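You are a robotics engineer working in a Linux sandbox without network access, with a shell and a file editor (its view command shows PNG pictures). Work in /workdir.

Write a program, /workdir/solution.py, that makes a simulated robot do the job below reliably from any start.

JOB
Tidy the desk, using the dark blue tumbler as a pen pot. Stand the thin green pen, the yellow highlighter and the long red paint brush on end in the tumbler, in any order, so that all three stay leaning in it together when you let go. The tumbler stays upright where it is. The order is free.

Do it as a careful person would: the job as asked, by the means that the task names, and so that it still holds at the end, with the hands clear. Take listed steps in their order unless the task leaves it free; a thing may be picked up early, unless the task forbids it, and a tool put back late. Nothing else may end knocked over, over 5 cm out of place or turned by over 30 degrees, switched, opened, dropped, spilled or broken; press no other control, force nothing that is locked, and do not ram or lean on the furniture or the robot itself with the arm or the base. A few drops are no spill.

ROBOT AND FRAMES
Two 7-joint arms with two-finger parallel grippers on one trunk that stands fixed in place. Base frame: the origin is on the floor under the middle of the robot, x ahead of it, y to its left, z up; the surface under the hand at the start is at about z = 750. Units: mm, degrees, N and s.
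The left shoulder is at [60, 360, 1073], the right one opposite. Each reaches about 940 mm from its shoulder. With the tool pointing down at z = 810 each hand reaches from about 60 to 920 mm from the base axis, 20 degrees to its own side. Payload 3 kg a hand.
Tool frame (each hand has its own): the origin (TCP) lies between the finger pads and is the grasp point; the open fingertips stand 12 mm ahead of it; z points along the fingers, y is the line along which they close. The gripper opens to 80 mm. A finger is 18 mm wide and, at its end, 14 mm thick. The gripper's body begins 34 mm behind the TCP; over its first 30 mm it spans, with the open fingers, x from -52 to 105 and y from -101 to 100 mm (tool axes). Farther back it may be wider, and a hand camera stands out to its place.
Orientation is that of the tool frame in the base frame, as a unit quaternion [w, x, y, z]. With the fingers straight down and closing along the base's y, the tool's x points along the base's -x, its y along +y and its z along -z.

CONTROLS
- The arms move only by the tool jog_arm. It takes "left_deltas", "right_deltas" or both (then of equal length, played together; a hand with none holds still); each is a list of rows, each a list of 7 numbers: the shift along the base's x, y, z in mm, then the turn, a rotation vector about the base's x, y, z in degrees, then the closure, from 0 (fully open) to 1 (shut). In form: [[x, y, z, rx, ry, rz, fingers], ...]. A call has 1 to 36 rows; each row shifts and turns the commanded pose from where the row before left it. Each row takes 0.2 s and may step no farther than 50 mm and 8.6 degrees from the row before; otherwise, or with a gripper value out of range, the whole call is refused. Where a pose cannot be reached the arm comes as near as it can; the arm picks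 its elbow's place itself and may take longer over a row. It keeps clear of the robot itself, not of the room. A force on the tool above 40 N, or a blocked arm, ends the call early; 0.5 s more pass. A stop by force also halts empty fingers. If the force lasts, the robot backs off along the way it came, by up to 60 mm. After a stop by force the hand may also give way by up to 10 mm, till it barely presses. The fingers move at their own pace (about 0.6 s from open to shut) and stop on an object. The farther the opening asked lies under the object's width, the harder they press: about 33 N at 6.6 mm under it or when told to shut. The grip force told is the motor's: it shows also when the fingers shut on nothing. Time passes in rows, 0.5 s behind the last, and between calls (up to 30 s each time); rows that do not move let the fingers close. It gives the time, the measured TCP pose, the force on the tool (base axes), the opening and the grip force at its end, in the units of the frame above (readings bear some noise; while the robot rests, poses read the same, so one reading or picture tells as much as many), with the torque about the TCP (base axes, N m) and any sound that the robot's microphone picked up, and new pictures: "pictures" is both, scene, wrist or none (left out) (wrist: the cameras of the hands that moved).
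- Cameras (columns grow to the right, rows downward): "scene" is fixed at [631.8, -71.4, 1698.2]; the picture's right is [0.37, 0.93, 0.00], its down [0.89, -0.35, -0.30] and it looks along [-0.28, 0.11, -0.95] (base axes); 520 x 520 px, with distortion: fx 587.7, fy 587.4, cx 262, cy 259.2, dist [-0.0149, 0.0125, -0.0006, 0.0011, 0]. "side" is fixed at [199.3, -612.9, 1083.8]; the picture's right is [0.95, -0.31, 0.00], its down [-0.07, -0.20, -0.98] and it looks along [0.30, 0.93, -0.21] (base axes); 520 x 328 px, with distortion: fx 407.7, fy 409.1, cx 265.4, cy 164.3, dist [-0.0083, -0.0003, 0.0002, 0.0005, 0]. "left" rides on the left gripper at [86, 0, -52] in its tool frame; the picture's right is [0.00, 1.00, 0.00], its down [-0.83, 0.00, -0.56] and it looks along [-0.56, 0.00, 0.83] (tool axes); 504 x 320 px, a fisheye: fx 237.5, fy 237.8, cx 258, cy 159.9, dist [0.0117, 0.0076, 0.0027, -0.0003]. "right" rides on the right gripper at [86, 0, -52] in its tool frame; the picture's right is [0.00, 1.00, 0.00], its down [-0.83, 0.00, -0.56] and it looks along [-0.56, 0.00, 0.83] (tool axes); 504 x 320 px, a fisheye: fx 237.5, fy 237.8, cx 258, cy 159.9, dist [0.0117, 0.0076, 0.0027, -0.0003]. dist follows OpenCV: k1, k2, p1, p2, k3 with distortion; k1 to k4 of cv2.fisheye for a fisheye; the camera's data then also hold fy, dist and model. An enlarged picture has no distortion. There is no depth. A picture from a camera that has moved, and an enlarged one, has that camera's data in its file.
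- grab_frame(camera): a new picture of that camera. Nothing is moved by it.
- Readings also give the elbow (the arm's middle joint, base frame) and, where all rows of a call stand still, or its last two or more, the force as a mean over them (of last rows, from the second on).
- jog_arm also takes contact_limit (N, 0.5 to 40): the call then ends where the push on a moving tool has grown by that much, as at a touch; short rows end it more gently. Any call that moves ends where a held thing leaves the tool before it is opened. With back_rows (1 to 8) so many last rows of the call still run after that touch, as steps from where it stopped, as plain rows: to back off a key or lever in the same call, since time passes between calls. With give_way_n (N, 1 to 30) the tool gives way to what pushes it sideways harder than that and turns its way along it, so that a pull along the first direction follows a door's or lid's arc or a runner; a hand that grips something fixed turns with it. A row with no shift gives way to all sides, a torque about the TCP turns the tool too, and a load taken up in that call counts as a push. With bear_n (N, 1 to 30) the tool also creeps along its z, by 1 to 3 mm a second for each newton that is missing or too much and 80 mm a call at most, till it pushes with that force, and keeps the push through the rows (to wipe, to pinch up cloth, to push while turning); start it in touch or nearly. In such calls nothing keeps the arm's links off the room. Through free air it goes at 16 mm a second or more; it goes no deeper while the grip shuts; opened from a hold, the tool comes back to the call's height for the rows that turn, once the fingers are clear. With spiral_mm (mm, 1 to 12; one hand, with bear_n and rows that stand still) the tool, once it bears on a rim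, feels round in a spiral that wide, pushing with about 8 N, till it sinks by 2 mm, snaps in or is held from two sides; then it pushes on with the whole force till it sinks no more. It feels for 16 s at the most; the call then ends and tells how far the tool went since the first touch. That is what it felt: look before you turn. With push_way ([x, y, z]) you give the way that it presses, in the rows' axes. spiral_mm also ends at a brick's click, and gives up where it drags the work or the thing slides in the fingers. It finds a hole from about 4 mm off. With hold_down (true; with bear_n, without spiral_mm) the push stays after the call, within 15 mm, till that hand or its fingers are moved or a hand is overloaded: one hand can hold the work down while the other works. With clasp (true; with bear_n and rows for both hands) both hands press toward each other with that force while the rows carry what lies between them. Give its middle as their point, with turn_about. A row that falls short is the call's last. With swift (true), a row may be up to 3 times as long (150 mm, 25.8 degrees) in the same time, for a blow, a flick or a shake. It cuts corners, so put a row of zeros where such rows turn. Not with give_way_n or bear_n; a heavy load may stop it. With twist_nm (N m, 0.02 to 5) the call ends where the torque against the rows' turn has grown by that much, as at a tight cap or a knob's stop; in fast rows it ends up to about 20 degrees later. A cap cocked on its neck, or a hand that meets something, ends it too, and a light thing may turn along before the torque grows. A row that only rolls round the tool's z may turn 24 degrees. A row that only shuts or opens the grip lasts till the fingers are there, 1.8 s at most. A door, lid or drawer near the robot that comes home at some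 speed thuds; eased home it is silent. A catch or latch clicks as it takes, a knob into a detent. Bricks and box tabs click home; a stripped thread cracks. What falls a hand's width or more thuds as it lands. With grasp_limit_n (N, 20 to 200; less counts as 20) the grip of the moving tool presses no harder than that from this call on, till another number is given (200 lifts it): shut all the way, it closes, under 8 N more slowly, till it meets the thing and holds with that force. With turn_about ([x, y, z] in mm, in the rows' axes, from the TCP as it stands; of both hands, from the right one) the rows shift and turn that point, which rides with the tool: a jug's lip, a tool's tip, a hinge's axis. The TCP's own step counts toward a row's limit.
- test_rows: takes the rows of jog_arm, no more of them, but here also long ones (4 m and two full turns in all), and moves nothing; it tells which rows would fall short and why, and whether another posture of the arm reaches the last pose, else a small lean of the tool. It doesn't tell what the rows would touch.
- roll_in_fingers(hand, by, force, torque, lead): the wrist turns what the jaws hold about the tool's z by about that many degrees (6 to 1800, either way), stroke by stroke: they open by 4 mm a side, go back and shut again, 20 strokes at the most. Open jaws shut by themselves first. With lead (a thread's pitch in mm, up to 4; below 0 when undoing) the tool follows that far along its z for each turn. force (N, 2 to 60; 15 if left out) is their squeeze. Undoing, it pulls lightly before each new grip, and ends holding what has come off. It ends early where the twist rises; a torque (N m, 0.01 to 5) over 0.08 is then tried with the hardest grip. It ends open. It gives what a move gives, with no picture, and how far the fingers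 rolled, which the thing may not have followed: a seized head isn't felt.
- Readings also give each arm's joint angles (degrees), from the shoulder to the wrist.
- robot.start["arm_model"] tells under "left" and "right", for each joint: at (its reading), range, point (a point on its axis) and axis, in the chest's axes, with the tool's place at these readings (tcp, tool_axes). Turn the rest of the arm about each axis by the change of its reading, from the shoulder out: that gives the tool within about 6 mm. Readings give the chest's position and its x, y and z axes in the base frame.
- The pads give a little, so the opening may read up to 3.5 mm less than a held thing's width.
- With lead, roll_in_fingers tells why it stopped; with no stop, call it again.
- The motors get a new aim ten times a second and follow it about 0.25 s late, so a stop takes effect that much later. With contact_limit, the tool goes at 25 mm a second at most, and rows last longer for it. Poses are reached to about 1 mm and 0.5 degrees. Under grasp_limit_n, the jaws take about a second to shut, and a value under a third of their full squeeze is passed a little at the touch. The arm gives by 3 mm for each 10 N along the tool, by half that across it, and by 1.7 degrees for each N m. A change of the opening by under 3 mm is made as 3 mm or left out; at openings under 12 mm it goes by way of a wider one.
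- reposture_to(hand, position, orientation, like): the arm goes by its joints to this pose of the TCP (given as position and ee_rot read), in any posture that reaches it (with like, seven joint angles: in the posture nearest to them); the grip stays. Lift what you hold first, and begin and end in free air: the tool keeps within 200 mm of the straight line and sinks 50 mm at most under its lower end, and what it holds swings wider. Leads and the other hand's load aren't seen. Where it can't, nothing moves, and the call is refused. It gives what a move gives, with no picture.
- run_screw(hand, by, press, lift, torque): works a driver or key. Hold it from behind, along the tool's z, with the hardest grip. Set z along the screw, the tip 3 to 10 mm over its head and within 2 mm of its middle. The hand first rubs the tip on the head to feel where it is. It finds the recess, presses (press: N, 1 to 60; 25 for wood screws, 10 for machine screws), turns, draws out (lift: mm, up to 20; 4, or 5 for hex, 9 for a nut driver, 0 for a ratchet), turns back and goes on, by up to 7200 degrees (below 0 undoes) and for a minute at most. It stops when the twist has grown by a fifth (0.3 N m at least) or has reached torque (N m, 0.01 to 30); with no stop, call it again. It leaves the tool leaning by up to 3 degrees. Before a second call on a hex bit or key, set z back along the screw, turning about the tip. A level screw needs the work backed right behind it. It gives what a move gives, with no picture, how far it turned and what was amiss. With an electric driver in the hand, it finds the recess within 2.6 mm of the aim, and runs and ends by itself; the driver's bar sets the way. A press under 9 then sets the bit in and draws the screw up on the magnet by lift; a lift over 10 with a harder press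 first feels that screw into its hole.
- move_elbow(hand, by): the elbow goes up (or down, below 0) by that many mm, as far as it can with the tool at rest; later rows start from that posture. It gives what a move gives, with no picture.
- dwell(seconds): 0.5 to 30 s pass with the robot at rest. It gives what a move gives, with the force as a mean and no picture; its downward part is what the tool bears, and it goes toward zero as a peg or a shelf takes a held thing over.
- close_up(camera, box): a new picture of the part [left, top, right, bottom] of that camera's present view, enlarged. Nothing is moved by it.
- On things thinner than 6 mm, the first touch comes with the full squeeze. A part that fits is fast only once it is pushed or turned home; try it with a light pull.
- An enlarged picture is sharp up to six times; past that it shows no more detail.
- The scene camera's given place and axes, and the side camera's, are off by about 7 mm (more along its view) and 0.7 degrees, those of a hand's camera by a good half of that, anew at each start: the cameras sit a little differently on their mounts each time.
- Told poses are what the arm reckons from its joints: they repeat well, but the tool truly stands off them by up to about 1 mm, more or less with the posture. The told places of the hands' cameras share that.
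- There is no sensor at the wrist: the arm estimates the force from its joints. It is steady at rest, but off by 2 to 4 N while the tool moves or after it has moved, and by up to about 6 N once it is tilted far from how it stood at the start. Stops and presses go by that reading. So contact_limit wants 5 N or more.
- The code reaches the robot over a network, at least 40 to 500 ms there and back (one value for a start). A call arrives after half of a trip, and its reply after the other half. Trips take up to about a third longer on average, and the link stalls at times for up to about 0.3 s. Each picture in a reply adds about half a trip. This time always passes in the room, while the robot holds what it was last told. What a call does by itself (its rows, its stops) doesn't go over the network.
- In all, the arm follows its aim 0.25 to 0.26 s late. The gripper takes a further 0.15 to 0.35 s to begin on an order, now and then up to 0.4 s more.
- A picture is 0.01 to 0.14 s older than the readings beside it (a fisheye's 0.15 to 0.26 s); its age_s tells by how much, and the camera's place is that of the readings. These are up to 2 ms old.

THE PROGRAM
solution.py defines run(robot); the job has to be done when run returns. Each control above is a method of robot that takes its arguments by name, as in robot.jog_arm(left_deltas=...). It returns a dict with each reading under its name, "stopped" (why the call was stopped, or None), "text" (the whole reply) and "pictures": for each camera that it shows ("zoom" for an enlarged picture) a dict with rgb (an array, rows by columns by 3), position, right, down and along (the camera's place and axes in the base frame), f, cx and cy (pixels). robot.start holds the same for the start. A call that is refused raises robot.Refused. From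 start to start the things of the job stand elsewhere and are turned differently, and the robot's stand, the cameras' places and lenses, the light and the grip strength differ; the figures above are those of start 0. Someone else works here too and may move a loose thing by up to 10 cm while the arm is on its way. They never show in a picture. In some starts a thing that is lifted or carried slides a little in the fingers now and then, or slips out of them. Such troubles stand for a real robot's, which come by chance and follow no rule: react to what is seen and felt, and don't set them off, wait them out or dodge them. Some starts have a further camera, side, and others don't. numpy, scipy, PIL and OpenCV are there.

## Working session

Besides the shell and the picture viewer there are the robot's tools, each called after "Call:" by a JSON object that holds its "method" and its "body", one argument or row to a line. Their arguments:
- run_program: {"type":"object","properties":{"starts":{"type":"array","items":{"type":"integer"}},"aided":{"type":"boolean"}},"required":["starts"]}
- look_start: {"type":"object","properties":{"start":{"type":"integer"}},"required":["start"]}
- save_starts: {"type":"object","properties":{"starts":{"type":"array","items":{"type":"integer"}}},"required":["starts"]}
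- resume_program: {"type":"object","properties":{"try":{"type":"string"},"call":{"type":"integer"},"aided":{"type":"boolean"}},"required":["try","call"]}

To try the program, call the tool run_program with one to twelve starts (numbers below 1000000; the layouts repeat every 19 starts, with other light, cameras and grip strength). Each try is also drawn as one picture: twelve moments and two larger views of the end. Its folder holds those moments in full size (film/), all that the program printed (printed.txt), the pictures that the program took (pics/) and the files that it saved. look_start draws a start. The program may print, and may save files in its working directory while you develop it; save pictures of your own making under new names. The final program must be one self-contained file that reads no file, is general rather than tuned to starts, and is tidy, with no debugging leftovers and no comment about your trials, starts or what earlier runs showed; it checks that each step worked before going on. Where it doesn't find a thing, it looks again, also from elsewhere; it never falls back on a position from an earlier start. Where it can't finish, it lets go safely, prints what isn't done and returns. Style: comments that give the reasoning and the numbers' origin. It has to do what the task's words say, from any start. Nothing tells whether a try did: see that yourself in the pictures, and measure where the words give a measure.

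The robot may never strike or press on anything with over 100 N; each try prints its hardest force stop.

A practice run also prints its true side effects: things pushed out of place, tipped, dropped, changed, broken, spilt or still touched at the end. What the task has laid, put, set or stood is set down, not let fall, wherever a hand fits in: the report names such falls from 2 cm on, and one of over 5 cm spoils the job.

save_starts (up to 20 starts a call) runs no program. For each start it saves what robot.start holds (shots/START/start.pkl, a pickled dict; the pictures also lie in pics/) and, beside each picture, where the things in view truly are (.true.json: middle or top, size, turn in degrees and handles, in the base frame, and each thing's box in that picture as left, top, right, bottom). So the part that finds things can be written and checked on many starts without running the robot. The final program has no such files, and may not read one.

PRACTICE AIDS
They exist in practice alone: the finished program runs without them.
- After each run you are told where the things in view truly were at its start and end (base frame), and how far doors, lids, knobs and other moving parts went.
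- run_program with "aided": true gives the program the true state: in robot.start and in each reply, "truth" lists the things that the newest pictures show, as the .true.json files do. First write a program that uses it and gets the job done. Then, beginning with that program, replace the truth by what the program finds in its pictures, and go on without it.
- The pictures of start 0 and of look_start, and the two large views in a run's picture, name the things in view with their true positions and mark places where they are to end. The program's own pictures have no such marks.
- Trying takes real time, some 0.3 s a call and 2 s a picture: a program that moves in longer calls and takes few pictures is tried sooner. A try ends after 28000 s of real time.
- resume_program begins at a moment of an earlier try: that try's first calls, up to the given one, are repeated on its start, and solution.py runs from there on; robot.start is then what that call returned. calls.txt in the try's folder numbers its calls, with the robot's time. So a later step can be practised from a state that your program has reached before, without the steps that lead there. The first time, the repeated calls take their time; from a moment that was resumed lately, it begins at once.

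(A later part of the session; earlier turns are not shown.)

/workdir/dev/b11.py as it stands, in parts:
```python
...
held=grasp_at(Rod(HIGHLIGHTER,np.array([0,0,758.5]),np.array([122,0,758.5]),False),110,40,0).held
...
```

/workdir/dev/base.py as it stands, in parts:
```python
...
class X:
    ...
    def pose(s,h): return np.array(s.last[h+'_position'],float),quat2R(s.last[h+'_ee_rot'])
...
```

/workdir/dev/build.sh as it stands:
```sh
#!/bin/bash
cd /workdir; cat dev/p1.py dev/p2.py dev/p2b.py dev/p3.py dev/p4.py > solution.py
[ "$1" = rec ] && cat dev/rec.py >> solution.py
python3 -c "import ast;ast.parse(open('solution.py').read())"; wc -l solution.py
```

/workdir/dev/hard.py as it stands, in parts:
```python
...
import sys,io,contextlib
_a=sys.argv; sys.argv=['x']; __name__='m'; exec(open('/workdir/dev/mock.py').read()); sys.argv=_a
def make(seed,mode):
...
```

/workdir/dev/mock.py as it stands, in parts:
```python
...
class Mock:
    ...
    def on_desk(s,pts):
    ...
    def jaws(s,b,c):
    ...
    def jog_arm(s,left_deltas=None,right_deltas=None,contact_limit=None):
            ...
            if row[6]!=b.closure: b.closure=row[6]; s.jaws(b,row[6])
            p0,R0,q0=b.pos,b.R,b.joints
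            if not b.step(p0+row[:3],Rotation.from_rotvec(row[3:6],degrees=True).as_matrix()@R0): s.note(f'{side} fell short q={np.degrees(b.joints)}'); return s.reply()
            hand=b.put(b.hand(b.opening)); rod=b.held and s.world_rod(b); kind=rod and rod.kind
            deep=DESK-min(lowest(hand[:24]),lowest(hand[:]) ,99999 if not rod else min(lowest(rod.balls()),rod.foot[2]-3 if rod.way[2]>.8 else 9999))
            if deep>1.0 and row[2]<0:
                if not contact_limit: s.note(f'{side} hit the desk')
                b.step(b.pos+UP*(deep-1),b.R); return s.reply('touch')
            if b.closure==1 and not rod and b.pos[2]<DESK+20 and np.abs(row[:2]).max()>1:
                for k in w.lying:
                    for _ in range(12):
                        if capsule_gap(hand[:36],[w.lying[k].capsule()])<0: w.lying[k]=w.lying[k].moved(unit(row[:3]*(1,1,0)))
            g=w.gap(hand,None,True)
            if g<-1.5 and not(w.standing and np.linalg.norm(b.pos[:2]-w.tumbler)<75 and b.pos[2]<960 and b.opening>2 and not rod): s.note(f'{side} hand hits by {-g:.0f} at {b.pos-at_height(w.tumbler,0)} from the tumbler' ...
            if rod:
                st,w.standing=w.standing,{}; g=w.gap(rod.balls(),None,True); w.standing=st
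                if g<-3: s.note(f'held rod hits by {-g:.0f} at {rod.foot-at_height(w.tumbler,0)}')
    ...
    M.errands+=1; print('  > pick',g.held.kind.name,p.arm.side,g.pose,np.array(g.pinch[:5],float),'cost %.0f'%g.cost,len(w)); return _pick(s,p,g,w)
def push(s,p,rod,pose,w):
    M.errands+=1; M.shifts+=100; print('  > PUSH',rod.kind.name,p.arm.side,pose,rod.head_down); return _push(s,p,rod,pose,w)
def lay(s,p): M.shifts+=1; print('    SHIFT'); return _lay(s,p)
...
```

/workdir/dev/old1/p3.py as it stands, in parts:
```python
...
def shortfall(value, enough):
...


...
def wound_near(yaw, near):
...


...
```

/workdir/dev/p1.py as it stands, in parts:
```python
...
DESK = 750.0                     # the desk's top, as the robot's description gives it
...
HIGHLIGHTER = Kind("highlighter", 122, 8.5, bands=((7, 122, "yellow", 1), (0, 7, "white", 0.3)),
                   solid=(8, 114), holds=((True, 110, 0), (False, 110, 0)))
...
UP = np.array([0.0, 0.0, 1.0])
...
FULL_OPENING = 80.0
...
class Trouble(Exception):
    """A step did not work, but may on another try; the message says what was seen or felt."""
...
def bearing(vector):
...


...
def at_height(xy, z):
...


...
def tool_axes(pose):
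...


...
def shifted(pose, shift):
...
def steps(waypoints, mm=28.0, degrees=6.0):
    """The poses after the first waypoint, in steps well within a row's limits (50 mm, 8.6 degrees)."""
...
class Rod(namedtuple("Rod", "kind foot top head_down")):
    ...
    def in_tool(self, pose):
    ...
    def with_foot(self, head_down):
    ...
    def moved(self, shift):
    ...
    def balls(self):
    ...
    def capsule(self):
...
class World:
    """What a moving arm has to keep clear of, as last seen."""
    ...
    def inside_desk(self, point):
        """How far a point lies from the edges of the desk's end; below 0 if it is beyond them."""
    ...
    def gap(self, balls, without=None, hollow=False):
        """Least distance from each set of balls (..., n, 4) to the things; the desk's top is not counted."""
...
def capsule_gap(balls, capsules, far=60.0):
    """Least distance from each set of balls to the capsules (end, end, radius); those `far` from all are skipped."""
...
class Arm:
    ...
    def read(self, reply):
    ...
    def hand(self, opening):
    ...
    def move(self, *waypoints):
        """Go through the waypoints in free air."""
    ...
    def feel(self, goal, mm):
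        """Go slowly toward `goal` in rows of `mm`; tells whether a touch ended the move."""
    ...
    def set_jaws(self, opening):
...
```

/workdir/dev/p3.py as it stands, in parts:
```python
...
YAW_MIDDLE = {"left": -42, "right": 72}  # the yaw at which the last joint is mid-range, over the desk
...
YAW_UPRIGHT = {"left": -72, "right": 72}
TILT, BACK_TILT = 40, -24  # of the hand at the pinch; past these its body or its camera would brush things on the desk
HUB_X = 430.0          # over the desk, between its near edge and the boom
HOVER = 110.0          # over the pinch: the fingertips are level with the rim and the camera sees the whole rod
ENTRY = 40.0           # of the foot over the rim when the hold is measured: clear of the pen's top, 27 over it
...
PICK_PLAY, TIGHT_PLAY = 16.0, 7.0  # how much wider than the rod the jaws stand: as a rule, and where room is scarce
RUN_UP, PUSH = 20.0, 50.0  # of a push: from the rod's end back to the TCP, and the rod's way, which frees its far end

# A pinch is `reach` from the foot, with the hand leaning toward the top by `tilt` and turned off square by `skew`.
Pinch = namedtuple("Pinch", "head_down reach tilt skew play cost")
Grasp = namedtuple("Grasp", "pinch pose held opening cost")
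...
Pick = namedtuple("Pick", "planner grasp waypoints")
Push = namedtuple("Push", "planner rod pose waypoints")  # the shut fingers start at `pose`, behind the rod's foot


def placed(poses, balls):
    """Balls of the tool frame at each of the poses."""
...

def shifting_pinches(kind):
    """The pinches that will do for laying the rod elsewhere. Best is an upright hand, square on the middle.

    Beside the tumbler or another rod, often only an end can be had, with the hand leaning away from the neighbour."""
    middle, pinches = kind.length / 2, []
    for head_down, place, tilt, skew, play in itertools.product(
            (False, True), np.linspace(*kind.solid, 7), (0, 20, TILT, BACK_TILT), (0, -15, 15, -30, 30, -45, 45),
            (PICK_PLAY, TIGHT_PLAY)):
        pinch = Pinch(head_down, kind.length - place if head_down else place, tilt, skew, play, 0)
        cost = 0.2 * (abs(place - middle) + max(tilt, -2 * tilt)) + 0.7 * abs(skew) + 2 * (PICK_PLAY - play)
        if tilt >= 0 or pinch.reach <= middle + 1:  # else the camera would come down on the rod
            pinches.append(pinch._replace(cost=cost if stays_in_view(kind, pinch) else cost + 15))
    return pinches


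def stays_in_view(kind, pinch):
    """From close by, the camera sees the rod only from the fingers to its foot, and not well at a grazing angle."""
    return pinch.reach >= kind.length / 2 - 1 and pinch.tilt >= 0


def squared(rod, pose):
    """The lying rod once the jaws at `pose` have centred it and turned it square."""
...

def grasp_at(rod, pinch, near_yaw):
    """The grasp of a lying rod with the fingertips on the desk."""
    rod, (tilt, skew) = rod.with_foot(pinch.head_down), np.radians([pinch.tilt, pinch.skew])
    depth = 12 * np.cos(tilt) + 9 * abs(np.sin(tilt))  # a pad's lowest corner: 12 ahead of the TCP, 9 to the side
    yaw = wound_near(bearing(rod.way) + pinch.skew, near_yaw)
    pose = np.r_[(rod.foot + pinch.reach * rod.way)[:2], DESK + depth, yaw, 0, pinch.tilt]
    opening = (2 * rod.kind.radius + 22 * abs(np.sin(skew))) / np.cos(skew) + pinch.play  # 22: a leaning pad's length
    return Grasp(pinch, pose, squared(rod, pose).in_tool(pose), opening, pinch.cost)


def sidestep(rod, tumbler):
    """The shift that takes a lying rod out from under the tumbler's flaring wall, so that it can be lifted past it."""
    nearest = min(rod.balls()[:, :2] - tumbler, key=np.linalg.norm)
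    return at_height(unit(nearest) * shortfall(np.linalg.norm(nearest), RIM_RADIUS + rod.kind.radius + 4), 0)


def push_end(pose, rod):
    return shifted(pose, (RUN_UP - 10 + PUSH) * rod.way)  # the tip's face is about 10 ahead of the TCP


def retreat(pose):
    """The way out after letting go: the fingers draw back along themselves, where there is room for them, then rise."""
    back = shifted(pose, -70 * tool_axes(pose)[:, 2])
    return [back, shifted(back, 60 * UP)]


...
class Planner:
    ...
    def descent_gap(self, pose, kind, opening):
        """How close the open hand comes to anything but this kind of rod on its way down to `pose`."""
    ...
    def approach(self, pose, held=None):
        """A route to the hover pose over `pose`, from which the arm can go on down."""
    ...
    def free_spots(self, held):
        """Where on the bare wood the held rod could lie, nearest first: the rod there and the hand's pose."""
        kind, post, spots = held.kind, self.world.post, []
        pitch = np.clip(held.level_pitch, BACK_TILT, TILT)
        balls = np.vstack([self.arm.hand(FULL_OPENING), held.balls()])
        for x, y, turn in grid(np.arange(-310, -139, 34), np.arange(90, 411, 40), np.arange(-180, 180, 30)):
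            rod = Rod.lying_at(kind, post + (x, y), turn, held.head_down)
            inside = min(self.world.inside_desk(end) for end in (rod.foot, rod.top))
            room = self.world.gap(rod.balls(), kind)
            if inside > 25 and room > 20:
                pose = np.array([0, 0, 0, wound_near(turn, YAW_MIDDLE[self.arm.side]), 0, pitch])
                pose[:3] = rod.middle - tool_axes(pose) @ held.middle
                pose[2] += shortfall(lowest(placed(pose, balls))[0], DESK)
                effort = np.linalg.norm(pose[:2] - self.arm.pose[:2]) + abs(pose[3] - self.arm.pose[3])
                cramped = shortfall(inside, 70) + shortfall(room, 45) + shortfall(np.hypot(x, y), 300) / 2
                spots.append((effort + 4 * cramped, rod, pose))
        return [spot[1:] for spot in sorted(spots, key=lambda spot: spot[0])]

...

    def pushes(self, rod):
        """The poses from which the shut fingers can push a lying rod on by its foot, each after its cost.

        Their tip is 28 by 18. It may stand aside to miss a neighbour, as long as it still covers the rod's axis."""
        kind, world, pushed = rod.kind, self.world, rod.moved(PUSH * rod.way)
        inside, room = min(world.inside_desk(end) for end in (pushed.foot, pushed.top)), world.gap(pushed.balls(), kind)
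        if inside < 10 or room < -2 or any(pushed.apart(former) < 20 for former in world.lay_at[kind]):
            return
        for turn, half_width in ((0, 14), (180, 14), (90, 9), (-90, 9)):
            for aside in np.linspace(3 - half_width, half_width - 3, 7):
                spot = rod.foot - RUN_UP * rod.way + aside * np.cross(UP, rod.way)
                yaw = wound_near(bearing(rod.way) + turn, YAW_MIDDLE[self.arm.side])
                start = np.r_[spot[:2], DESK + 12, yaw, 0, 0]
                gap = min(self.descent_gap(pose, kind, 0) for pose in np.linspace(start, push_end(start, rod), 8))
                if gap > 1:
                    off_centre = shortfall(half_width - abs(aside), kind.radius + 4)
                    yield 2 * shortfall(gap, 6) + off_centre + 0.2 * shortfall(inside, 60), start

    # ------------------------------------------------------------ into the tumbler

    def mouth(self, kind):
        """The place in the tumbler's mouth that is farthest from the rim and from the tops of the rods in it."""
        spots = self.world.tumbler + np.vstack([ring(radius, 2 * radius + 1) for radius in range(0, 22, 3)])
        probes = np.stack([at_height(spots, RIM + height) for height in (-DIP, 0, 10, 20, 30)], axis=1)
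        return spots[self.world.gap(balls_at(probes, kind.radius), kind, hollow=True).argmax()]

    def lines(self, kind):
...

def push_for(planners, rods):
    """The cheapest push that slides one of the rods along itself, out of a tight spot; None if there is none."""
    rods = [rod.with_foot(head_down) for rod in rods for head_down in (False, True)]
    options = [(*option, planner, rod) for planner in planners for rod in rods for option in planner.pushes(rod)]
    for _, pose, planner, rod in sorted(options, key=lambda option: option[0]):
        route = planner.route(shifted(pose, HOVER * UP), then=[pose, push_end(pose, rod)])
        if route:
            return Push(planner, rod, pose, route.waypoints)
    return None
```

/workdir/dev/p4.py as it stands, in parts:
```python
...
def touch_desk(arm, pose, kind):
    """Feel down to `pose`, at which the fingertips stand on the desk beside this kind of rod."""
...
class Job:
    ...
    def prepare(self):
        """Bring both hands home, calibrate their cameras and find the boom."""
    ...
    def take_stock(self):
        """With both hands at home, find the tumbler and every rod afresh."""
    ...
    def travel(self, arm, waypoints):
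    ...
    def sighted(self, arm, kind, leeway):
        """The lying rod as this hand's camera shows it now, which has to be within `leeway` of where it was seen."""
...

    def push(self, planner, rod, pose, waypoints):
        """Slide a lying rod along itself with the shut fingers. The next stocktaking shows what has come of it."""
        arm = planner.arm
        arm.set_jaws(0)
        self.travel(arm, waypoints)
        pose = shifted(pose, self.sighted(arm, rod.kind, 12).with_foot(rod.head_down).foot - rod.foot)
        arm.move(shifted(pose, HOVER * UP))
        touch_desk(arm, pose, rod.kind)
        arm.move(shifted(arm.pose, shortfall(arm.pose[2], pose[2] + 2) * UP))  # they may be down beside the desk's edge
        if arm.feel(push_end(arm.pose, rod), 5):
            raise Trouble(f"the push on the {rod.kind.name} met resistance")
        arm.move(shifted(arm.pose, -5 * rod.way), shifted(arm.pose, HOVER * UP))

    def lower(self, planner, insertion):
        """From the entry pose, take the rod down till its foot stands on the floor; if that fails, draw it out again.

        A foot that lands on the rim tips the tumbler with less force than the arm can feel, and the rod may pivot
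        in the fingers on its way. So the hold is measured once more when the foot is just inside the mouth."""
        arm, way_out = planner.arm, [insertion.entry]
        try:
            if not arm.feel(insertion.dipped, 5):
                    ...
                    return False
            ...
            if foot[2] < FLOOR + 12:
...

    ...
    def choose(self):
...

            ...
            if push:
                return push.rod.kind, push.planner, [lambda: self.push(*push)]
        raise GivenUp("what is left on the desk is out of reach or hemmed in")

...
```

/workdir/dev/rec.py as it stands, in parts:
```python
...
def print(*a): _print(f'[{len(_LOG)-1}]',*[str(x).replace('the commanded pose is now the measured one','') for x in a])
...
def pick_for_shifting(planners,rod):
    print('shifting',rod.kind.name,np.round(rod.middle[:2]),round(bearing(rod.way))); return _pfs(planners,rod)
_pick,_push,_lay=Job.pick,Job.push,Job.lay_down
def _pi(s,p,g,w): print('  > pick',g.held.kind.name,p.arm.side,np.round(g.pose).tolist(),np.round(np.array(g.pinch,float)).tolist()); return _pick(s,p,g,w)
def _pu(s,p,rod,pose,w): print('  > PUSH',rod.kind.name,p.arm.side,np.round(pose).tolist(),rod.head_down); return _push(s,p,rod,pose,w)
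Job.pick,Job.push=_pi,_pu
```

```bash
cd /workdir; export OMP_NUM_THREADS=1; cat > dev/d14.py <<'EOF'
import sys
src=open('/workdir/dev/hard.py').read().split("mode=sys.argv[1]")[0]; exec(src)
mode=sys.argv[1]
for seed in map(int,sys.argv[2:]):
    print(seed,make(seed,mode),'tumbler',M.w.tumbler-M.w.post)
    job=Job(M)
    with contextlib.redirect_stdout(io.StringIO()): job.prepare(); job.take_stock()
    w=job.world; rod=w.lying[HIGHLIGHTER]; w.lying={HIGHLIGHTER:rod}
    cup=World(); cup.tumbler=w.tumbler; rest=copy.copy(w); rest.tumbler=None
    for hd in (False,True):
      for p in job.planners:
        out=[]
        for tilt,reach,skew in((40,114,0),(40,114,15),(40,114,-15),(55,114,0),(-24,8,0)):
            h=hd if tilt>0 else not hd
            g=grasp_at(rod,Pinch(h,reach,tilt,skew,7,0),YAW_MIDDLE[p.arm.side]); hand=p.arm.hand(g.opening)
            de=placed(steps([shifted(g.pose,HOVER*UP),g.pose],mm=10),hand)
            ok=any(p.approach(g.pose+(0,0,0,k,0,0)) for k in(0,360,-360) if abs(g.pose[3]+k-YAW_MIDDLE[p.arm.side])<200)
            out.append('%d/%d: end %.0f desc %.0f rest %.0f %s'%(tilt,skew,cup.gap(de[-1]),cup.gap(de).min(),min(99,rest.gap(de,HIGHLIGHTER).min()),'REACH' if ok else '-'))
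        print('  out %4.0f'%bearing(rod.with_foot(hd).way),p.arm.side[0],' | '.join(out),flush=True)
EOF
(timeout 500 python3 dev/d14.py tan 0 1 2 4 7 10 > /tmp/a.txt 2>&1 ) & timeout 500 python3 dev/d14.py tan 15 16 18 19 20 > /tmp/b.txt 2>&1; wait; cat /tmp/a.txt /tmp/b.txt
```

```text
0 highlighter tangent at 198 along 32 at [-90. 162.] 108 tumbler [-62. 205.]
  out  108 l 40/0: end -114 desc -114 rest 19 REACH | 40/15: end -114 desc -114 rest 18 REACH | 40/-15: end -114 desc -114 rest 24 REACH | 55/0: end -114 desc -114 rest 8 REACH | -24/0: end -114 desc -114 rest 29 REACH
  out  108 r 40/0: end -114 desc -114 rest 19 REACH | 40/15: end -114 desc -114 rest 18 REACH | 40/-15: end -114 desc -114 rest 24 REACH | 55/0: end -114 desc -114 rest 8 REACH | -24/0: end -114 desc -114 rest 29 REACH
  out  -72 l 40/0: end 9 desc 9 rest -34 - | 40/15: end 14 desc 14 rest -45 - | 40/-15: end 6 desc 6 rest -39 - | 55/0: end 35 desc 33 rest -46 - | -24/0: end 28 desc 25 rest -36 -
  out  -72 r 40/0: end 9 desc 9 rest -34 - | 40/15: end 14 desc 14 rest -45 - | 40/-15: end 6 desc 6 rest -16 - | 55/0: end 35 desc 33 rest -46 - | -24/0: end 28 desc 25 rest -36 -
1 highlighter tangent at 332 along 10 at [-56. 369.] 62 tumbler [-96. 379.]
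  out   62 l 40/0: end -5 desc -5 rest 17 - | 40/15: end 0 desc 0 rest 14 - | 40/-15: end -8 desc -8 rest 15 - | 55/0: end 16 desc 11 rest 18 - | -24/0: end 8 desc 6 rest 17 -
  out   62 r 40/0: end -5 desc -5 rest 17 - | 40/15: end 0 desc 0 rest 14 - | 40/-15: end -8 desc -8 rest 15 - | 55/0: end 16 desc 11 rest 18 - | -24/0: end 8 desc 6 rest 17 -
  out -118 l 40/0: end -106 desc -106 rest 5 REACH | 40/15: end -10 desc -10 rest 1 REACH | 40/-15: end -114 desc -114 rest 0 REACH | 55/0: end -104 desc -104 rest 4 REACH | -24/0: end -109 desc -109 rest 5 REACH
  out -118 r 40/0: end -106 desc -106 rest 5 REACH | 40/15: end -10 desc -10 rest 1 REACH | 40/-15: end -114 desc -114 rest 0 - | 55/0: end -104 desc -104 rest 4 - | -24/0: end -109 desc -109 rest 5 REACH
2 highlighter tangent at 45 along -22 at [-94. 174.] 135 tumbler [-138.  161.]
  out  135 l 40/0: end -114 desc -114 rest 42 REACH | 40/15: end -114 desc -114 rest 58 REACH | 40/-15: end -106 desc -106 rest 28 - | 55/0: end -114 desc -114 rest 39 REACH | -24/0: end -114 desc -114 rest 44 REACH
  out  135 r 40/0: end -114 desc -114 rest 42 REACH | 40/15: end -114 desc -114 rest 58 REACH | 40/-15: end -106 desc -106 rest 28 REACH | 55/0: end -114 desc -114 rest 39 REACH | -24/0: end -114 desc -114 rest 44 REACH
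  out  -45 l 40/0: end 1 desc 1 rest -18 - | 40/15: end -2 desc -2 rest -12 - | 40/-15: end 6 desc 6 rest -30 - | 55/0: end 25 desc 22 rest -29 - | -24/0: end 18 desc 15 rest -21 -
  out  -45 r 40/0: end 1 desc 1 rest -18 - | 40/15: end -2 desc -2 rest -34 - | 40/-15: end 6 desc 6 rest -30 - | 55/0: end 25 desc 22 rest -34 - | -24/0: end 18 desc 15 rest -21 -
4 highlighter tangent at 76 along -9 at [-109.  304.] 166 tumbler [-127.  267.]
  out  166 l 40/0: end -106 desc -106 rest 60 REACH | 40/15: end -106 desc -106 rest 60 REACH | 40/-15: end -10 desc -10 rest 60 REACH | 55/0: end -104 desc -104 rest 60 REACH | -24/0: end -5 desc -7 rest 60 -
  out  166 r 40/0: end -106 desc -106 rest 60 REACH | 40/15: end -106 desc -106 rest 60 REACH | 40/-15: end -10 desc -10 rest 60 REACH | 55/0: end -104 desc -104 rest 60 REACH | -24/0: end -5 desc -7 rest 60 REACH
  out  -14 l 40/0: end -4 desc -4 rest -5 - | 40/15: end -7 desc -7 rest -1 - | 40/-15: end 1 desc 1 rest -6 - | 55/0: end 16 desc 11 rest -13 - | -24/0: end 8 desc 6 rest -6 -
  out  -14 r 40/0: end -4 desc -4 rest -5 - | 40/15: end -7 desc -7 rest -1 - | 40/-15: end 1 desc 1 rest -6 - | 55/0: end 16 desc 11 rest -13 - | -24/0: end 8 desc 6 rest -6 -
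7 highlighter tangent at 234 along 8 at [-121.  363.] 144 tumbler [-103.  400.]
  out  143 l 40/0: end -106 desc -106 rest 60 REACH | 40/15: end -10 desc -10 rest 60 REACH | 40/-15: end -106 desc -106 rest 60 REACH | 55/0: end -104 desc -104 rest 60 REACH | -24/0: end -5 desc -8 rest 60 REACH
  out  143 r 40/0: end -106 desc -106 rest 60 - | 40/15: end -10 desc -10 rest 60 - | 40/-15: end -106 desc -106 rest 60 - | 55/0: end -104 desc -104 rest 60 - | -24/0: end -5 desc -8 rest 60 -
  out  -37 l 40/0: end -6 desc -6 rest 7 - | 40/15: end -1 desc -1 rest 6 - | 40/-15: end -9 desc -9 rest 8 - | 55/0: end 14 desc 9 rest -10 - | -24/0: end 6 desc 3 rest 0 -
  out  -37 r 40/0: end -6 desc -6 rest 7 - | 40/15: end -1 desc -1 rest 6 - | 40/-15: end -9 desc -9 rest 8 - | 55/0: end 14 desc 9 rest -10 - | -24/0: end 6 desc 3 rest 0 REACH
10 highlighter tangent at 108 along -10 at [-144.  280.] 18 tumbler [-141.  239.]
  out   19 l 40/0: end -3 desc -3 rest 6 - | 40/15: end -7 desc -7 rest 6 - | 40/-15: end 2 desc 2 rest 6 - | 55/0: end 18 desc 13 rest -14 - | -24/0: end 10 desc 8 rest 0 -
  out   19 r 40/0: end -3 desc -3 rest 6 - | 40/15: end -7 desc -7 rest 6 - | 40/-15: end 2 desc 2 rest 6 - | 55/0: end 18 desc 13 rest -14 - | -24/0: end 10 desc 8 rest 0 -
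  out -161 l 40/0: end -106 desc -106 rest 60 REACH | 40/15: end -114 desc -114 rest 60 REACH | 40/-15: end -10 desc -10 rest 60 REACH | 55/0: end -104 desc -104 rest 60 REACH | -24/0: end -109 desc -109 rest 60 REACH
  out -161 r 40/0: end -106 desc -106 rest 60 REACH | 40/15: end -114 desc -114 rest 60 REACH | 40/-15: end -10 desc -10 rest 60 REACH | 55/0: end -104 desc -104 rest 60 REACH | -24/0: end -109 desc -109 rest 60 REACH
15 highlighter tangent at 261 along 5 at [-112.  365.] -9 tumbler [-111.  405.]
  out   -9 l 40/0: end -6 desc -6 rest 6 - | 40/15: end -2 desc -2 rest 6 - | 40/-15: end -9 desc -9 rest 6 - | 55/0: end 12 desc 6 rest -13 - | -24/0: end 4 desc 2 rest 0 -
  out   -9 r 40/0: end -6 desc -6 rest 6 - | 40/15: end -2 desc -2 rest 6 - | 40/-15: end -9 desc -9 rest 6 - | 55/0: end 12 desc 6 rest -13 - | -24/0: end 4 desc 2 rest 0 -
  out  171 l 40/0: end -8 desc -8 rest 60 REACH | 40/15: end -10 desc -10 rest 60 REACH | 40/-15: end -106 desc -106 rest 60 REACH | 55/0: end 7 desc -1 rest 60 REACH | -24/0: end -2 desc -4 rest 60 -
  out  171 r 40/0: end -8 desc -8 rest 60 REACH | 40/15: end -10 desc -10 rest 60 REACH | 40/-15: end -106 desc -106 rest 60 REACH | 55/0: end 7 desc -1 rest 60 REACH | -24/0: end -2 desc -4 rest 60 REACH
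16 highlighter tangent at 196 along 14 at [-169.  162.] -74 tumbler [-134.  186.]
  out  -75 l 40/0: end -1 desc -1 rest 10 - | 40/15: end 4 desc 4 rest 7 - | 40/-15: end -5 desc -5 rest 9 - | 55/0: end 21 desc 16 rest 0 - | -24/0: end 13 desc 11 rest -1 -
  out  -75 r 40/0: end -1 desc -1 rest 21 REACH | 40/15: end 4 desc 4 rest 7 - | 40/-15: end -5 desc -5 rest 9 REACH | 55/0: end 21 desc 16 rest 0 REACH | -24/0: end 13 desc 11 rest -1 REACH
  out  105 l 40/0: end -106 desc -106 rest 58 REACH | 40/15: end -106 desc -106 rest 60 REACH | 40/-15: end -114 desc -114 rest 60 REACH | 55/0: end -104 desc -104 rest 52 REACH | -24/0: end -109 desc -109 rest 60 REACH
  out  105 r 40/0: end -106 desc -106 rest 58 REACH | 40/15: end -106 desc -106 rest 60 REACH | 40/-15: end -114 desc -114 rest 60 REACH | 55/0: end -104 desc -104 rest 52 REACH | -24/0: end -109 desc -109 rest 60 REACH
18 highlighter tangent at 200 along 2 at [-189.  242.] 110 tumbler [-152.  258.]
  out  111 l 40/0: end -7 desc -7 rest 60 REACH | 40/15: end -10 desc -10 rest 60 REACH | 40/-15: end -2 desc -4 rest 60 REACH | 55/0: end 9 desc 2 rest 60 REACH | -24/0: end 1 desc -1 rest 60 REACH
  out  111 r 40/0: end -7 desc -7 rest 60 REACH | 40/15: end -10 desc -10 rest 60 REACH | 40/-15: end -2 desc -4 rest 60 REACH | 55/0: end 9 desc 2 rest 60 REACH | -24/0: end 1 desc -1 rest 60 REACH
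  out  -69 l 40/0: end -6 desc -6 rest 60 REACH | 40/15: end -1 desc -1 rest 60 - | 40/-15: end -9 desc -9 rest 60 REACH | 55/0: end 12 desc 5 rest 33 - | -24/0: end 4 desc 1 rest 38 REACH
  out  -69 r 40/0: end -6 desc -6 rest 60 REACH | 40/15: end -1 desc -1 rest 60 - | 40/-15: end -9 desc -9 rest 60 REACH | 55/0: end 12 desc 5 rest 33 - | -24/0: end 4 desc 1 rest 38 REACH
19 highlighter tangent at 33 along 12 at [-35. 237.] -57 tumbler [-62. 205.]
  out  -56 l 40/0: end -106 desc -106 rest -11 - | 40/15: end -10 desc -10 rest -21 - | 40/-15: end -114 desc -114 rest 2 - | 55/0: end -104 desc -104 rest -12 - | -24/0: end -109 desc -109 rest -8 -
  out  -56 r 40/0: end -106 desc -106 rest -11 - | 40/15: end -10 desc -10 rest -20 - | 40/-15: end -114 desc -114 rest 2 - | 55/0: end -104 desc -104 rest -12 - | -24/0: end -109 desc -109 rest -8 -
  out  124 l 40/0: end -3 desc -3 rest -0 REACH | 40/15: end 3 desc 3 rest -3 REACH | 40/-15: end -6 desc -6 rest -1 REACH | 55/0: end 19 desc 15 rest -1 REACH | -24/0: end 12 desc 9 rest -0 REACH
  out  124 r 40/0: end -3 desc -3 rest -0 REACH | 40/15: end 3 desc 3 rest -3 REACH | 40/-15: end -6 desc -6 rest -1 - | 55/0: end 19 desc 15 rest -1 REACH | -24/0: end 12 desc 9 rest -0 REACH
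20 highlighter tangent at 156 along -5 at [-130.  400.] 66 tumbler [-96. 379.]
  out   65 l 40/0: end -6 desc -6 rest 49 - | 40/15: end -9 desc -9 rest 60 - | 40/-15: end -1 desc -1 rest 34 - | 55/0: end 13 desc 7 rest 25 - | -24/0: end 5 desc 2 rest 50 -
  out   65 r 40/0: end -6 desc -6 rest 49 - | 40/15: end -9 desc -9 rest 60 - | 40/-15: end -1 desc -1 rest 34 - | 55/0: end 13 desc 7 rest 34 - | -24/0: end 5 desc 2 rest 50 -
  out -115 l 40/0: end -8 desc -8 rest 43 REACH | 40/15: end -106 desc -106 rest 24 REACH | 40/-15: end -10 desc -10 rest 58 REACH | 55/0: end 7 desc -1 rest 42 REACH | -24/0: end -1 desc -4 rest 41 REACH
  out -115 r 40/0: end -8 desc -8 rest 43 REACH | 40/15: end -106 desc -106 rest 24 REACH | 40/-15: end -10 desc -10 rest 58 REACH | 55/0: end 7 desc -1 rest 42 REACH | -24/0: end -1 desc -4 rest 41 REACH
```

```bash
cd /workdir; mkdir -p dev/old7; cp dev/p[1-4]*.py dev/old7/; python3 - <<'EOF'
p=open('dev/p3.py').read()
a=p.index('    def pushes(self, rod):'); b=p.index('    # ------------------------------------------------------------ into the tumbler')
p=p[:a]+'''    def pushes(self, rod, length):
        """The ways to slide a lying rod on by `length`, with a finger behind its foot, that touch nothing else.

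        The shut fingers' tip is 28 by 18, and may stand aside to miss a neighbour while it still covers the rod's axis.
        Past the tumbler the hand only fits edge on and leaning away, and best with a finger of the open jaws."""
        stances = [(turn, 0, 0, aside) for turn in (0, 180) for aside in (0, -6, 6, -11, 11)]
        stances += itertools.product((90, -90), (0, TILT, BACK_TILT), (0, FULL_OPENING), (0, -5, 5))
        for turn, tilt, opening, aside in stances:
            spot = rod.foot - (FINGER + RUN_UP + opening / 2) * rod.way + aside * np.cross(UP, rod.way)
            yaw = wound_near(bearing(rod.way) + turn, YAW_MIDDLE[self.arm.side])
            start, stroke = on_desk(spot, yaw, tilt), (RUN_UP + length) * rod.way
            gap = min(self.descent_gap(shifted(start, share * stroke), rod.kind, opening) for share in (0, 0.3, 0.6, 1))
            if gap > 1:
                yield Push(self, rod, start, stroke, opening, 3 * shortfall(gap, 6) + abs(aside) + 0.1 * abs(tilt), None)

'''+p[b:]
a=p.index('def push_end'); b=p.index('def retreat'); p=p[:a]+p[b:]
p=p[:p.index('def push_for')]+'''def push_for(planners, rods):
    """A push that slides one of the rods along itself to where it can be picked up; None if there is none."""
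    world = planners[0].world
    for length, rod, head_down in itertools.product(PUSHES, rods, (False, True)):
        rod = rod.with_foot(head_down)
        pushed = rod.moved(length * rod.way)
        if world.inside_desk(pushed.top) < 5 or world.gap(pushed.balls(), rod.kind) < -2:
            continue
        pushes = sorted((push for planner in planners for push in planner.pushes(rod, length)), key=lambda p: p.cost)
        for push in pushes:
            route = push.planner.route(shifted(push.pose, HOVER * UP), then=[push.pose, shifted(push.pose, push.stroke)])
            if route:
                if pick_for_shifting(planners, pushed):
                    return push._replace(waypoints=route.waypoints)
                break
    return None
'''
p=p.replace('''RUN_UP, PUSH = 20.0, 50.0  # of a push: from the rod's end back to the TCP, and the rod's way, which frees its far end
''','''FINGER, RUN_UP = 14.0, 6.0  # a fingertip's thickness, and how far behind a rod it comes down for a push
PUSHES = (55.0, 35.0)       # how far a rod is pushed: both leave its far end free for a pad's 18
''')
p=p.replace('''Push = namedtuple("Push", "planner rod pose waypoints")  # the shut fingers start at `pose`, behind the rod's foot
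''','''Push = namedtuple("Push", "planner rod pose stroke opening cost waypoints")  # the hand moves from `pose` by `stroke`
''')
old=p[p.index('def grasp_at('):p.index('def sidestep')]
new='''def on_desk(point, yaw, tilt):
    """The pose over a point with the fingertips on the desk. A pad's corners lie 12 ahead of the TCP and 9 aside."""
    depth = 12 * np.cos(np.radians(tilt)) + 9 * abs(np.sin(np.radians(tilt)))
    return np.r_[point[:2], DESK + depth, yaw, 0, tilt]


def grasp_at(rod, pinch, near_yaw):
    rod, skew = rod.with_foot(pinch.head_down), np.radians(pinch.skew)
    pose = on_desk(rod.foot + pinch.reach * rod.way, wound_near(bearing(rod.way) + pinch.skew, near_yaw), pinch.tilt)
    opening = (2 * rod.kind.radius + 22 * abs(np.sin(skew))) / np.cos(skew) + pinch.play  # 22: a leaning pad's length
    return Grasp(pinch, pose, squared(rod, pose).in_tool(pose), opening, pinch.cost)


'''
p=p.replace(old,new)
open('dev/p3.py','w').write(p)
p=open('dev/p4.py').read()
a=p.index('    def push(self, planner, rod'); b=p.index('    def lower(self')
p=p[:a]+'''    def slide(self, push):
        """Push a lying rod along itself. The next stocktaking shows what has come of it."""
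        arm, rod = push.planner.arm, push.rod
        arm.set_jaws(push.opening)
        self.travel(arm, push.waypoints)
        pose = shifted(push.pose, self.sighted(arm, rod.kind, 12).with_foot(rod.head_down).foot - rod.foot)
        arm.move(shifted(pose, HOVER * UP))
        touch_desk(arm, pose, rod.kind)
        arm.move(shifted(arm.pose, shortfall(arm.pose[2], pose[2] + 2) * UP))  # they may be down beside the desk's edge
        if arm.feel(shifted(arm.pose, push.stroke), 5):
            raise Trouble(f"the push on the {rod.kind.name} met resistance")
        arm.move(shifted(arm.pose, -RUN_UP * rod.way), shifted(arm.pose, HOVER * UP))

'''+p[b:]
p=p.replace("lambda: self.push(*push)","lambda: self.slide(push)")
open('dev/p4.py','w').write(p)
p=open('dev/mock.py').read()
p=p.replace("Job.pick,Job.push,Job.lay_down","Job.pick,Job.slide,Job.lay_down").replace("def push(s,p,rod,pose,w):","def push(s,p):").replace("rod.kind.name,p.arm.side,pose,rod.head_down); return _push(s,p,rod,pose,w)","p.rod.kind.name,p.planner.arm.side,p.pose,p.stroke,p.opening); return _push(s,p)")
p=p.replace("if b.closure==1 and not rod and b.pos[2]<DESK+20 and np.abs(row[:2]).max()>1:","if contact_limit and not rod and b.pos[2]<DESK+20 and np.abs(row[:2]).max()>2:")
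open('dev/mock.py','w').write(p)
p=open('dev/rec.py').read()
p=p.replace("Job.pick,Job.push","Job.pick,Job.slide").replace("def _pu(s,p,rod,pose,w): print('  > PUSH',rod.kind.name,p.arm.side,np.round(pose).tolist(),rod.head_down); return _push(s,p,rod,pose,w)","def _pu(s,p): print('  > PUSH',p.rod.kind.name,p.planner.arm.side,np.round(p.pose).tolist(),np.round(p.stroke).tolist(),p.opening); return _push(s,p)")
open('dev/rec.py','w').write(p)
EOF
awk 'length>120{print FILENAME": "FNR}' dev/p[1-4]*.py; grep -n "on_desk" dev/p[1-4]*.py
export OMP_NUM_THREADS=1
(timeout 570 python3 dev/hard.py tan 0,1,2,4,7,10 > /tmp/a.txt 2>&1 ) & (timeout 570 python3 dev/hard.py tan 15,16,17,18,19,20) > /tmp/b.txt 2>&1; wait; cut -c1-250 /tmp/a.txt /tmp/b.txt
```

```text
dev/p3.py: 266
dev/p3.py: 387
dev/p3.py:70:def on_desk(point, yaw, tilt):
dev/p3.py:78:    pose = on_desk(rod.foot + pinch.reach * rod.way, wound_near(bearing(rod.way) + pinch.skew, near_yaw), pinch.tilt)
dev/p3.py:263:            start, stroke = on_desk(spot, yaw, tilt), (RUN_UP + length) * rod.way
dev/p4.py:125:                on_desk, score = find_lying(views, kind, world.lying.get(kind))
dev/p4.py:132:                    lying[kind] = on_desk
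RESULT 0 FAIL highlighter tangent at 198 along 32 at [-90. 162.] 108 | errands 2 shifts 0 cpu 28 ['highlighter'] [] 
RESULT 1 FAIL highlighter tangent at 332 along 10 at [-56. 369.] 62 | errands 2 shifts 0 cpu 47 ['highlighter'] [] 
RESULT 2 FAIL highlighter tangent at 45 along -22 at [-94. 174.] 135 | errands 2 shifts 0 cpu 46 ['highlighter'] [] 
RESULT 4 FAIL highlighter tangent at 76 along -9 at [-109.  304.] 166 | errands 3 shifts 1 cpu 31 ['highlighter'] [] 
RESULT 7 FAIL highlighter tangent at 234 along 8 at [-121.  363.] 144 | errands 2 shifts 0 cpu 26 ['highlighter'] [] 
RESULT 10 FAIL highlighter tangent at 108 along -10 at [-144.  280.] 18 | errands 3 shifts 1 cpu 40 ['highlighter'] [] 
RESULT 15 FAIL highlighter tangent at 261 along 5 at [-112.  365.] -9 | errands 3 shifts 1 cpu 42 ['highlighter'] [] 
RESULT 16 OK   highlighter tangent at 196 along 14 at [-169.  162.] -74 | errands 5 shifts 101 cpu 42 [] [] 
RESULT 17 FAIL highlighter tangent at 314 along -3 at [ -8. 143.] -136 | errands 2 shifts 0 cpu 32 ['highlighter'] ['!! left hand hits by 2 at [ -76.  286. 1156.] from the tumbler', '!! right hand hits by 2 at [ -36.  -21. 1051.] from the tumbler'] 
RESULT 18 OK   highlighter tangent at 200 along 2 at [-189.  242.] 110 | errands 5 shifts 101 cpu 48 [] [] 
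RESULT 19 FAIL highlighter tangent at 33 along 12 at [-35. 237.] -57 | errands 2 shifts 0 cpu 41 ['highlighter'] [] 
RESULT 20 OK   highlighter tangent at 156 along -5 at [-130.  400.] 66 | errands 5 shifts 101 cpu 43 [] [] 
```

```bash
cd /workdir; python3 - <<'EOF'
p=open('dev/p3.py').read()
p=p.replace('''TILT, BACK_TILT = 40, -24  # of the hand at the pinch; past these its body or its camera would brush things on the desk
''','''TILT, BACK_TILT = 40, -24  # of the hand at the pinch; past these its body or its camera would brush things on the desk
STEEP_TILT = 50            # only over the bare desk, which the body then clears by 8
''')
a=p.index('def shifting_pinches'); b=p.index('def stays_in_view')
p=p[:a]+'''def shifting_pinches(kind):
    """The pinches that will do for laying the rod elsewhere. Best is an upright hand, square on the middle.

    Beside the tumbler or another rod, often only an end can be had, with the hand leaning away from the neighbour."""
    middle, pinches = kind.length / 2, []
    for head_down, place, tilt, skew, play in itertools.product(
            (False, True), np.linspace(*kind.solid, 7), (0, 20, TILT, STEEP_TILT, BACK_TILT),
            (0, -15, 15, -30, 30, -45, 45), (PICK_PLAY, TIGHT_PLAY)):
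        pinch = Pinch(head_down, kind.length - place if head_down else place, tilt, skew, play, 0)
        if (tilt == BACK_TILT and pinch.reach > middle + 1) or (tilt == STEEP_TILT and pinch.reach < kind.length - 30):
            continue  # the camera or the body would come down on the rod itself
        cost = 0.2 * (abs(place - middle) + max(tilt, -2 * tilt)) + 0.7 * abs(skew) + 2 * (PICK_PLAY - play)
        pinches.append(pinch._replace(cost=cost if stays_in_view(kind, pinch) else cost + 15))
    return pinches


'''+p[b:]
p=p.replace("np.clip(held.level_pitch, BACK_TILT, TILT)","np.clip(held.level_pitch, BACK_TILT, STEEP_TILT)")
p=p.replace('''                yield Push(self, rod, start, stroke, opening, 3 * shortfall(gap, 6) + abs(aside) + 0.1 * abs(tilt), None)
''','''                cost = 3 * shortfall(gap, 6) + abs(aside) + 0.1 * abs(tilt)
                yield Push(self, rod, start, stroke, opening, cost, None)
''')
p=p.replace('''            route = push.planner.route(shifted(push.pose, HOVER * UP), then=[push.pose, shifted(push.pose, push.stroke)])
''','''            stroke = [push.pose, shifted(push.pose, push.stroke)]
            route = push.planner.route(shifted(push.pose, HOVER * UP), then=stroke)
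''')
p=p.replace("def on_desk(","def tips_on_desk(").replace("= on_desk(","= tips_on_desk(")
p=p.replace('''    pose = tips_on_desk(rod.foot + pinch.reach * rod.way, wound_near(bearing(rod.way) + pinch.skew, near_yaw), pinch.tilt)
''','''    yaw = wound_near(bearing(rod.way) + pinch.skew, near_yaw)
    pose = tips_on_desk(rod.foot + pinch.reach * rod.way, yaw, pinch.tilt)
''')
open('dev/p3.py','w').write(p)
EOF
awk 'length>120{print FILENAME": "FNR}' dev/p[1-4]*.py
export OMP_NUM_THREADS=1
(timeout 570 python3 dev/hard.py tan 0,1,2,4,7,10 > /tmp/a.txt 2>&1 ) & (timeout 570 python3 dev/hard.py tan 15,16,18,19,20; python3 dev/hard.py any 113) > /tmp/b.txt 2>&1; wait; cut -c1-250 /tmp/a.txt /tmp/b.txt
```

```text
RESULT 0 FAIL highlighter tangent at 198 along 32 at [-90. 162.] 108 | errands 2 shifts 0 cpu 26 ['highlighter'] [] 
RESULT 1 FAIL highlighter tangent at 332 along 10 at [-56. 369.] 62 | errands 2 shifts 0 cpu 51 ['highlighter'] [] 
RESULT 2 FAIL highlighter tangent at 45 along -22 at [-94. 174.] 135 | errands 2 shifts 0 cpu 48 ['highlighter'] [] 
RESULT 4 FAIL highlighter tangent at 76 along -9 at [-109.  304.] 166 | errands 3 shifts 1 cpu 34 ['highlighter'] [] 
RESULT 7 FAIL highlighter tangent at 234 along 8 at [-121.  363.] 144 | errands 2 shifts 0 cpu 27 ['highlighter'] [] 
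RESULT 10 FAIL highlighter tangent at 108 along -10 at [-144.  280.] 18 | errands 3 shifts 1 cpu 40 ['highlighter'] [] 
RESULT 15 FAIL highlighter tangent at 261 along 5 at [-112.  365.] -9 | errands 3 shifts 1 cpu 39 ['highlighter'] [] 
RESULT 16 OK   highlighter tangent at 196 along 14 at [-169.  162.] -74 | errands 4 shifts 1 cpu 45 [] [] 
RESULT 18 OK   highlighter tangent at 200 along 2 at [-189.  242.] 110 | errands 5 shifts 2 cpu 64 [] [] 
RESULT 19 FAIL highlighter tangent at 33 along 12 at [-35. 237.] -57 | errands 2 shifts 0 cpu 42 ['highlighter'] [] 
RESULT 20 OK   highlighter tangent at 156 along -5 at [-130.  400.] 66 | errands 5 shifts 101 cpu 50 [] [] 
RESULT 113 OK   highlighter anywhere at [-148.  214.] -179 | errands 5 shifts 101 cpu 49 [] [] 
```

```bash
cd /workdir; export OMP_NUM_THREADS=1; cat > dev/d15.py <<'EOF'
import sys
src=open('/workdir/dev/hard.py').read().split("mode=sys.argv[1]")[0]; exec(src)
mode=sys.argv[1]
for seed in map(int,sys.argv[2:]):
    print(seed,make(seed,mode),'tumbler',M.w.tumbler-M.w.post)
    job=Job(M)
    with contextlib.redirect_stdout(io.StringIO()): job.prepare(); job.take_stock()
    w=job.world; rod0=w.lying[HIGHLIGHTER]; w.lying={HIGHLIGHTER:rod0}
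    for hd in (False,True):
        rod=rod0.with_foot(hd); n=np.cross(UP,rod.way); n*=np.sign(n[:2]@(rod.middle[:2]-w.tumbler))
        s=(at_height(w.tumbler,0)-rod.foot)@rod.way
        for name,d in(('out',n),('in',-n)):
          for p in job.planners:
            opts=[]
            for turn,tilt,(opening,fing) in itertools.product(range(0,360,15),(0,20,40,50,-24),((0,0),(80,47),(80,-47))):
                yaw=wound_near(bearing(rod.way)+turn,YAW_MIDDLE[p.arm.side]); hand=p.arm.hand(opening)
                pose=tips_on_desk(np.zeros(2),yaw,tilt); y=tool_axes(pose)[:,1]
                for back in (22,26,30):
                    P=shifted(pose,(rod.foot-2*rod.way-back*d-fing*y)*(1,1,0))
                    if capsule_gap(placed(P,hand),[rod.capsule()]).min()>2: break
                else: continue
                g=p.descent_gap(P,HIGHLIGHTER,opening)
                if g>1: g=min(g,p.descent_gap(shifted(P,45*d),HIGHLIGHTER,opening))
                if g>1: opts.append((g,turn,tilt,fing,P))
            opts.sort(key=lambda o:-o[0]); got=[]
            for o in opts[:40]:
                if p.route(shifted(o[4],HOVER*UP),then=[o[4],shifted(o[4],45*d)]): got.append('%d/%d/%d:%.0f'%(o[1]*np.sign(n@np.cross(UP,rod.way))%360,o[2],o[3]*np.sign(n@np.cross(UP,rod.way)),o[0]))
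                if len(got)>5: break
            print('  end %.0f toward %.0f'%(s,bearing(-rod.way)),name,p.arm.side[0],len(opts),got,flush=True)
EOF
(timeout 560 python3 dev/d15.py tan 0 1 2 4 > /tmp/a.txt 2>&1 ) & timeout 560 python3 dev/d15.py tan 7 10 15 19 > /tmp/b.txt 2>&1; wait; cat /tmp/a.txt /tmp/b.txt | grep -v ' 0 \[\]'
```

```text
0 highlighter tangent at 198 along 32 at [-90. 162.] 108 tumbler [-62. 205.]
  end 93 toward -72 out l 7 ['195/0/47:13', '345/0/-47:11', '0/0/-47:9', '210/0/47:5', '330/0/0:4', '315/-24/-47:3']
  end 93 toward -72 out r 7 ['195/0/47:13', '345/0/-47:11', '0/0/-47:9', '315/-24/-47:3', '180/0/47:1']
  end 93 toward -72 in l 6 ['195/0/47:13', '345/0/-47:10', '0/0/-47:8', '210/0/47:5', '315/-24/-47:3']
  end 93 toward -72 in r 6 ['195/0/47:13', '345/0/-47:10', '0/0/-47:8', '315/-24/-47:3']
1 highlighter tangent at 332 along 10 at [-56. 369.] 62 tumbler [-96. 379.]
  end 51 toward -118 out l 11 ['330/-24/47:4', '315/-24/47:3', '120/40/-47:3', '120/50/-47:2', '165/50/-47:2', '345/-24/47:2']
  end 51 toward -118 out r 11 ['330/-24/47:4', '315/-24/47:3', '120/40/-47:3', '120/50/-47:2', '345/-24/47:2', '135/40/-47:2']
  end 51 toward -118 in l 14 ['330/-24/47:3', '315/-24/47:3', '165/50/-47:2', '210/50/47:2']
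  end 51 toward -118 in r 14 ['330/-24/47:3', '315/-24/47:3', '135/40/-47:3', '120/40/-47:3', '345/-24/47:2', '210/50/47:2']
  end 71 toward 62 out l 41 []
  end 71 toward 62 out r 39 []
  end 71 toward 62 in l 41 []
  end 71 toward 62 in r 39 []
2 highlighter tangent at 45 along -22 at [-94. 174.] 135 tumbler [-138.  161.]
  end 82 toward -45 out l 4 []
  end 82 toward -45 out r 4 ['180/0/47:2']
  end 82 toward -45 in l 4 ['180/0/47:1']
  end 82 toward -45 in r 4 ['180/0/47:1']
4 highlighter tangent at 76 along -9 at [-109.  304.] 166 tumbler [-127.  267.]
  end 52 toward 166 out l 22 ['345/-24/-47:5', '330/-24/47:5', '210/50/47:4', '105/50/-47:4', '120/40/-47:4', '120/50/-47:3']
  end 52 toward 166 out r 22 ['345/-24/-47:5', '330/-24/47:5', '0/-24/-47:4', '315/-24/47:4', '210/50/47:4', '180/20/47:4']
  end 52 toward 166 in l 21 ['105/50/-47:5', '210/50/47:4', '120/50/-47:3', '180/20/47:3', '195/40/47:3', '180/40/47:3']
  end 52 toward 166 in r 21 ['345/-24/-47:5', '105/50/-47:5', '330/-24/47:4', '0/-24/-47:4', '135/40/-47:4', '315/-24/47:4']
7 highlighter tangent at 234 along 8 at [-121.  363.] 144 tumbler [-103.  400.]
  end 68 toward -37 out l 28 ['345/-24/-47:13', '150/50/47:7', '330/-24/-47:6', '120/50/0:5', '135/50/0:4', '165/40/47:3']
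  end 68 toward -37 out r 28 ['195/20/47:14', '345/-24/-47:13', '0/-24/-47:12', '180/0/47:6', '330/-24/-47:6', '210/20/47:5']
  end 68 toward -37 in l 28 ['195/20/47:14', '345/-24/-47:13', '0/-24/-47:12', '15/-24/-47:7', '150/50/47:7', '0/0/-47:6']
  end 68 toward -37 in r 28 ['195/20/47:14', '345/-24/-47:13', '0/-24/-47:12', '15/-24/-47:7', '150/50/47:7', '345/-24/0:6']
  end 54 toward 143 out l 23 ['120/40/-47:5', '210/50/47:5', '120/50/-47:5', '195/40/47:4', '135/40/-47:4', '195/50/47:4']
  end 54 toward 143 out r 23 ['120/40/-47:5', '120/50/-47:5', '165/50/47:5', '135/50/-47:4', '105/50/-47:3', '150/50/47:2']
  end 54 toward 143 in l 21 ['105/50/-47:6', '120/40/-47:5', '210/50/47:5', '195/40/47:4', '195/50/47:4', '135/50/-47:4']
  end 54 toward 143 in r 21 ['345/-24/-47:6', '105/50/-47:6', '135/40/-47:5', '120/40/-47:5', '120/50/-47:5', '165/50/47:5']
10 highlighter tangent at 108 along -10 at [-144.  280.] 18 tumbler [-141.  239.]
  end 50 toward -161 out l 13 ['345/-24/-47:3', '180/20/47:3', '330/-24/47:3', '105/50/-47:2', '0/-24/-47:2', '210/50/47:2']
  end 50 toward -161 out r 13 ['345/-24/-47:3', '180/20/47:3', '330/-24/47:3', '105/50/-47:2', '0/-24/-47:2', '315/-24/47:2']
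  end 50 toward -161 in l 13 ['345/-24/-47:3', '105/50/-47:3', '180/20/47:3', '0/-24/-47:2', '135/40/-47:2', '210/50/47:2']
  end 50 toward -161 in r 13 ['345/-24/-47:3', '105/50/-47:3', '180/20/47:3', '330/-24/47:2', '0/-24/-47:2', '135/40/-47:2']
  end 72 toward 19 out l 26 ['195/20/47:19', '330/-24/-47:10', '210/20/47:9', '150/50/47:8', '120/50/0:8', '315/-24/0:7']
   test short [39. 82. 10. 27. -3. 89. 24.]
  end 72 toward 19 out r 24 []
  end 72 toward 19 in l 24 ['195/20/47:19', '300/-24/0:9', '210/20/47:9', '330/-24/-47:9', '150/50/47:8', '105/50/0:8']
   test short [  43.   80.    4.   30.   -5.   94. -183.]
  end 72 toward 19 in r 23 ['0/0/-47:10', '180/0/47:5', '330/0/47:5', '15/0/-47:3', '195/0/47:2']
15 highlighter tangent at 261 along 5 at [-112.  365.] -9 tumbler [-111.  405.]
  end 57 toward 171 out l 27 ['345/-24/-47:10', '330/-24/47:9', '315/-24/47:9', '120/40/-47:9', '120/50/-47:8', '165/50/47:8']
  end 57 toward 171 out r 27 ['345/-24/-47:10', '330/-24/47:9', '0/-24/-47:9', '315/-24/47:9', '210/50/47:9', '120/40/-47:9']
  end 57 toward 171 in l 26 ['345/-24/-47:10', '330/-24/47:9', '0/-24/-47:9', '315/-24/47:9', '135/40/-47:9', '120/40/-47:8']
  end 57 toward 171 in r 26 ['345/-24/-47:10', '330/-24/47:9', '0/-24/-47:9', '315/-24/47:9', '135/40/-47:9', '120/40/-47:8']
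  end 65 toward -9 out l 9 []
  end 65 toward -9 out r 9 ['180/0/47:3']
  end 65 toward -9 in l 11 ['300/-24/0:1']
  end 65 toward -9 in r 11 ['180/0/47:3', '300/-24/0:1']
19 highlighter tangent at 33 along 12 at [-35. 237.] -57 tumbler [-62. 205.]
```

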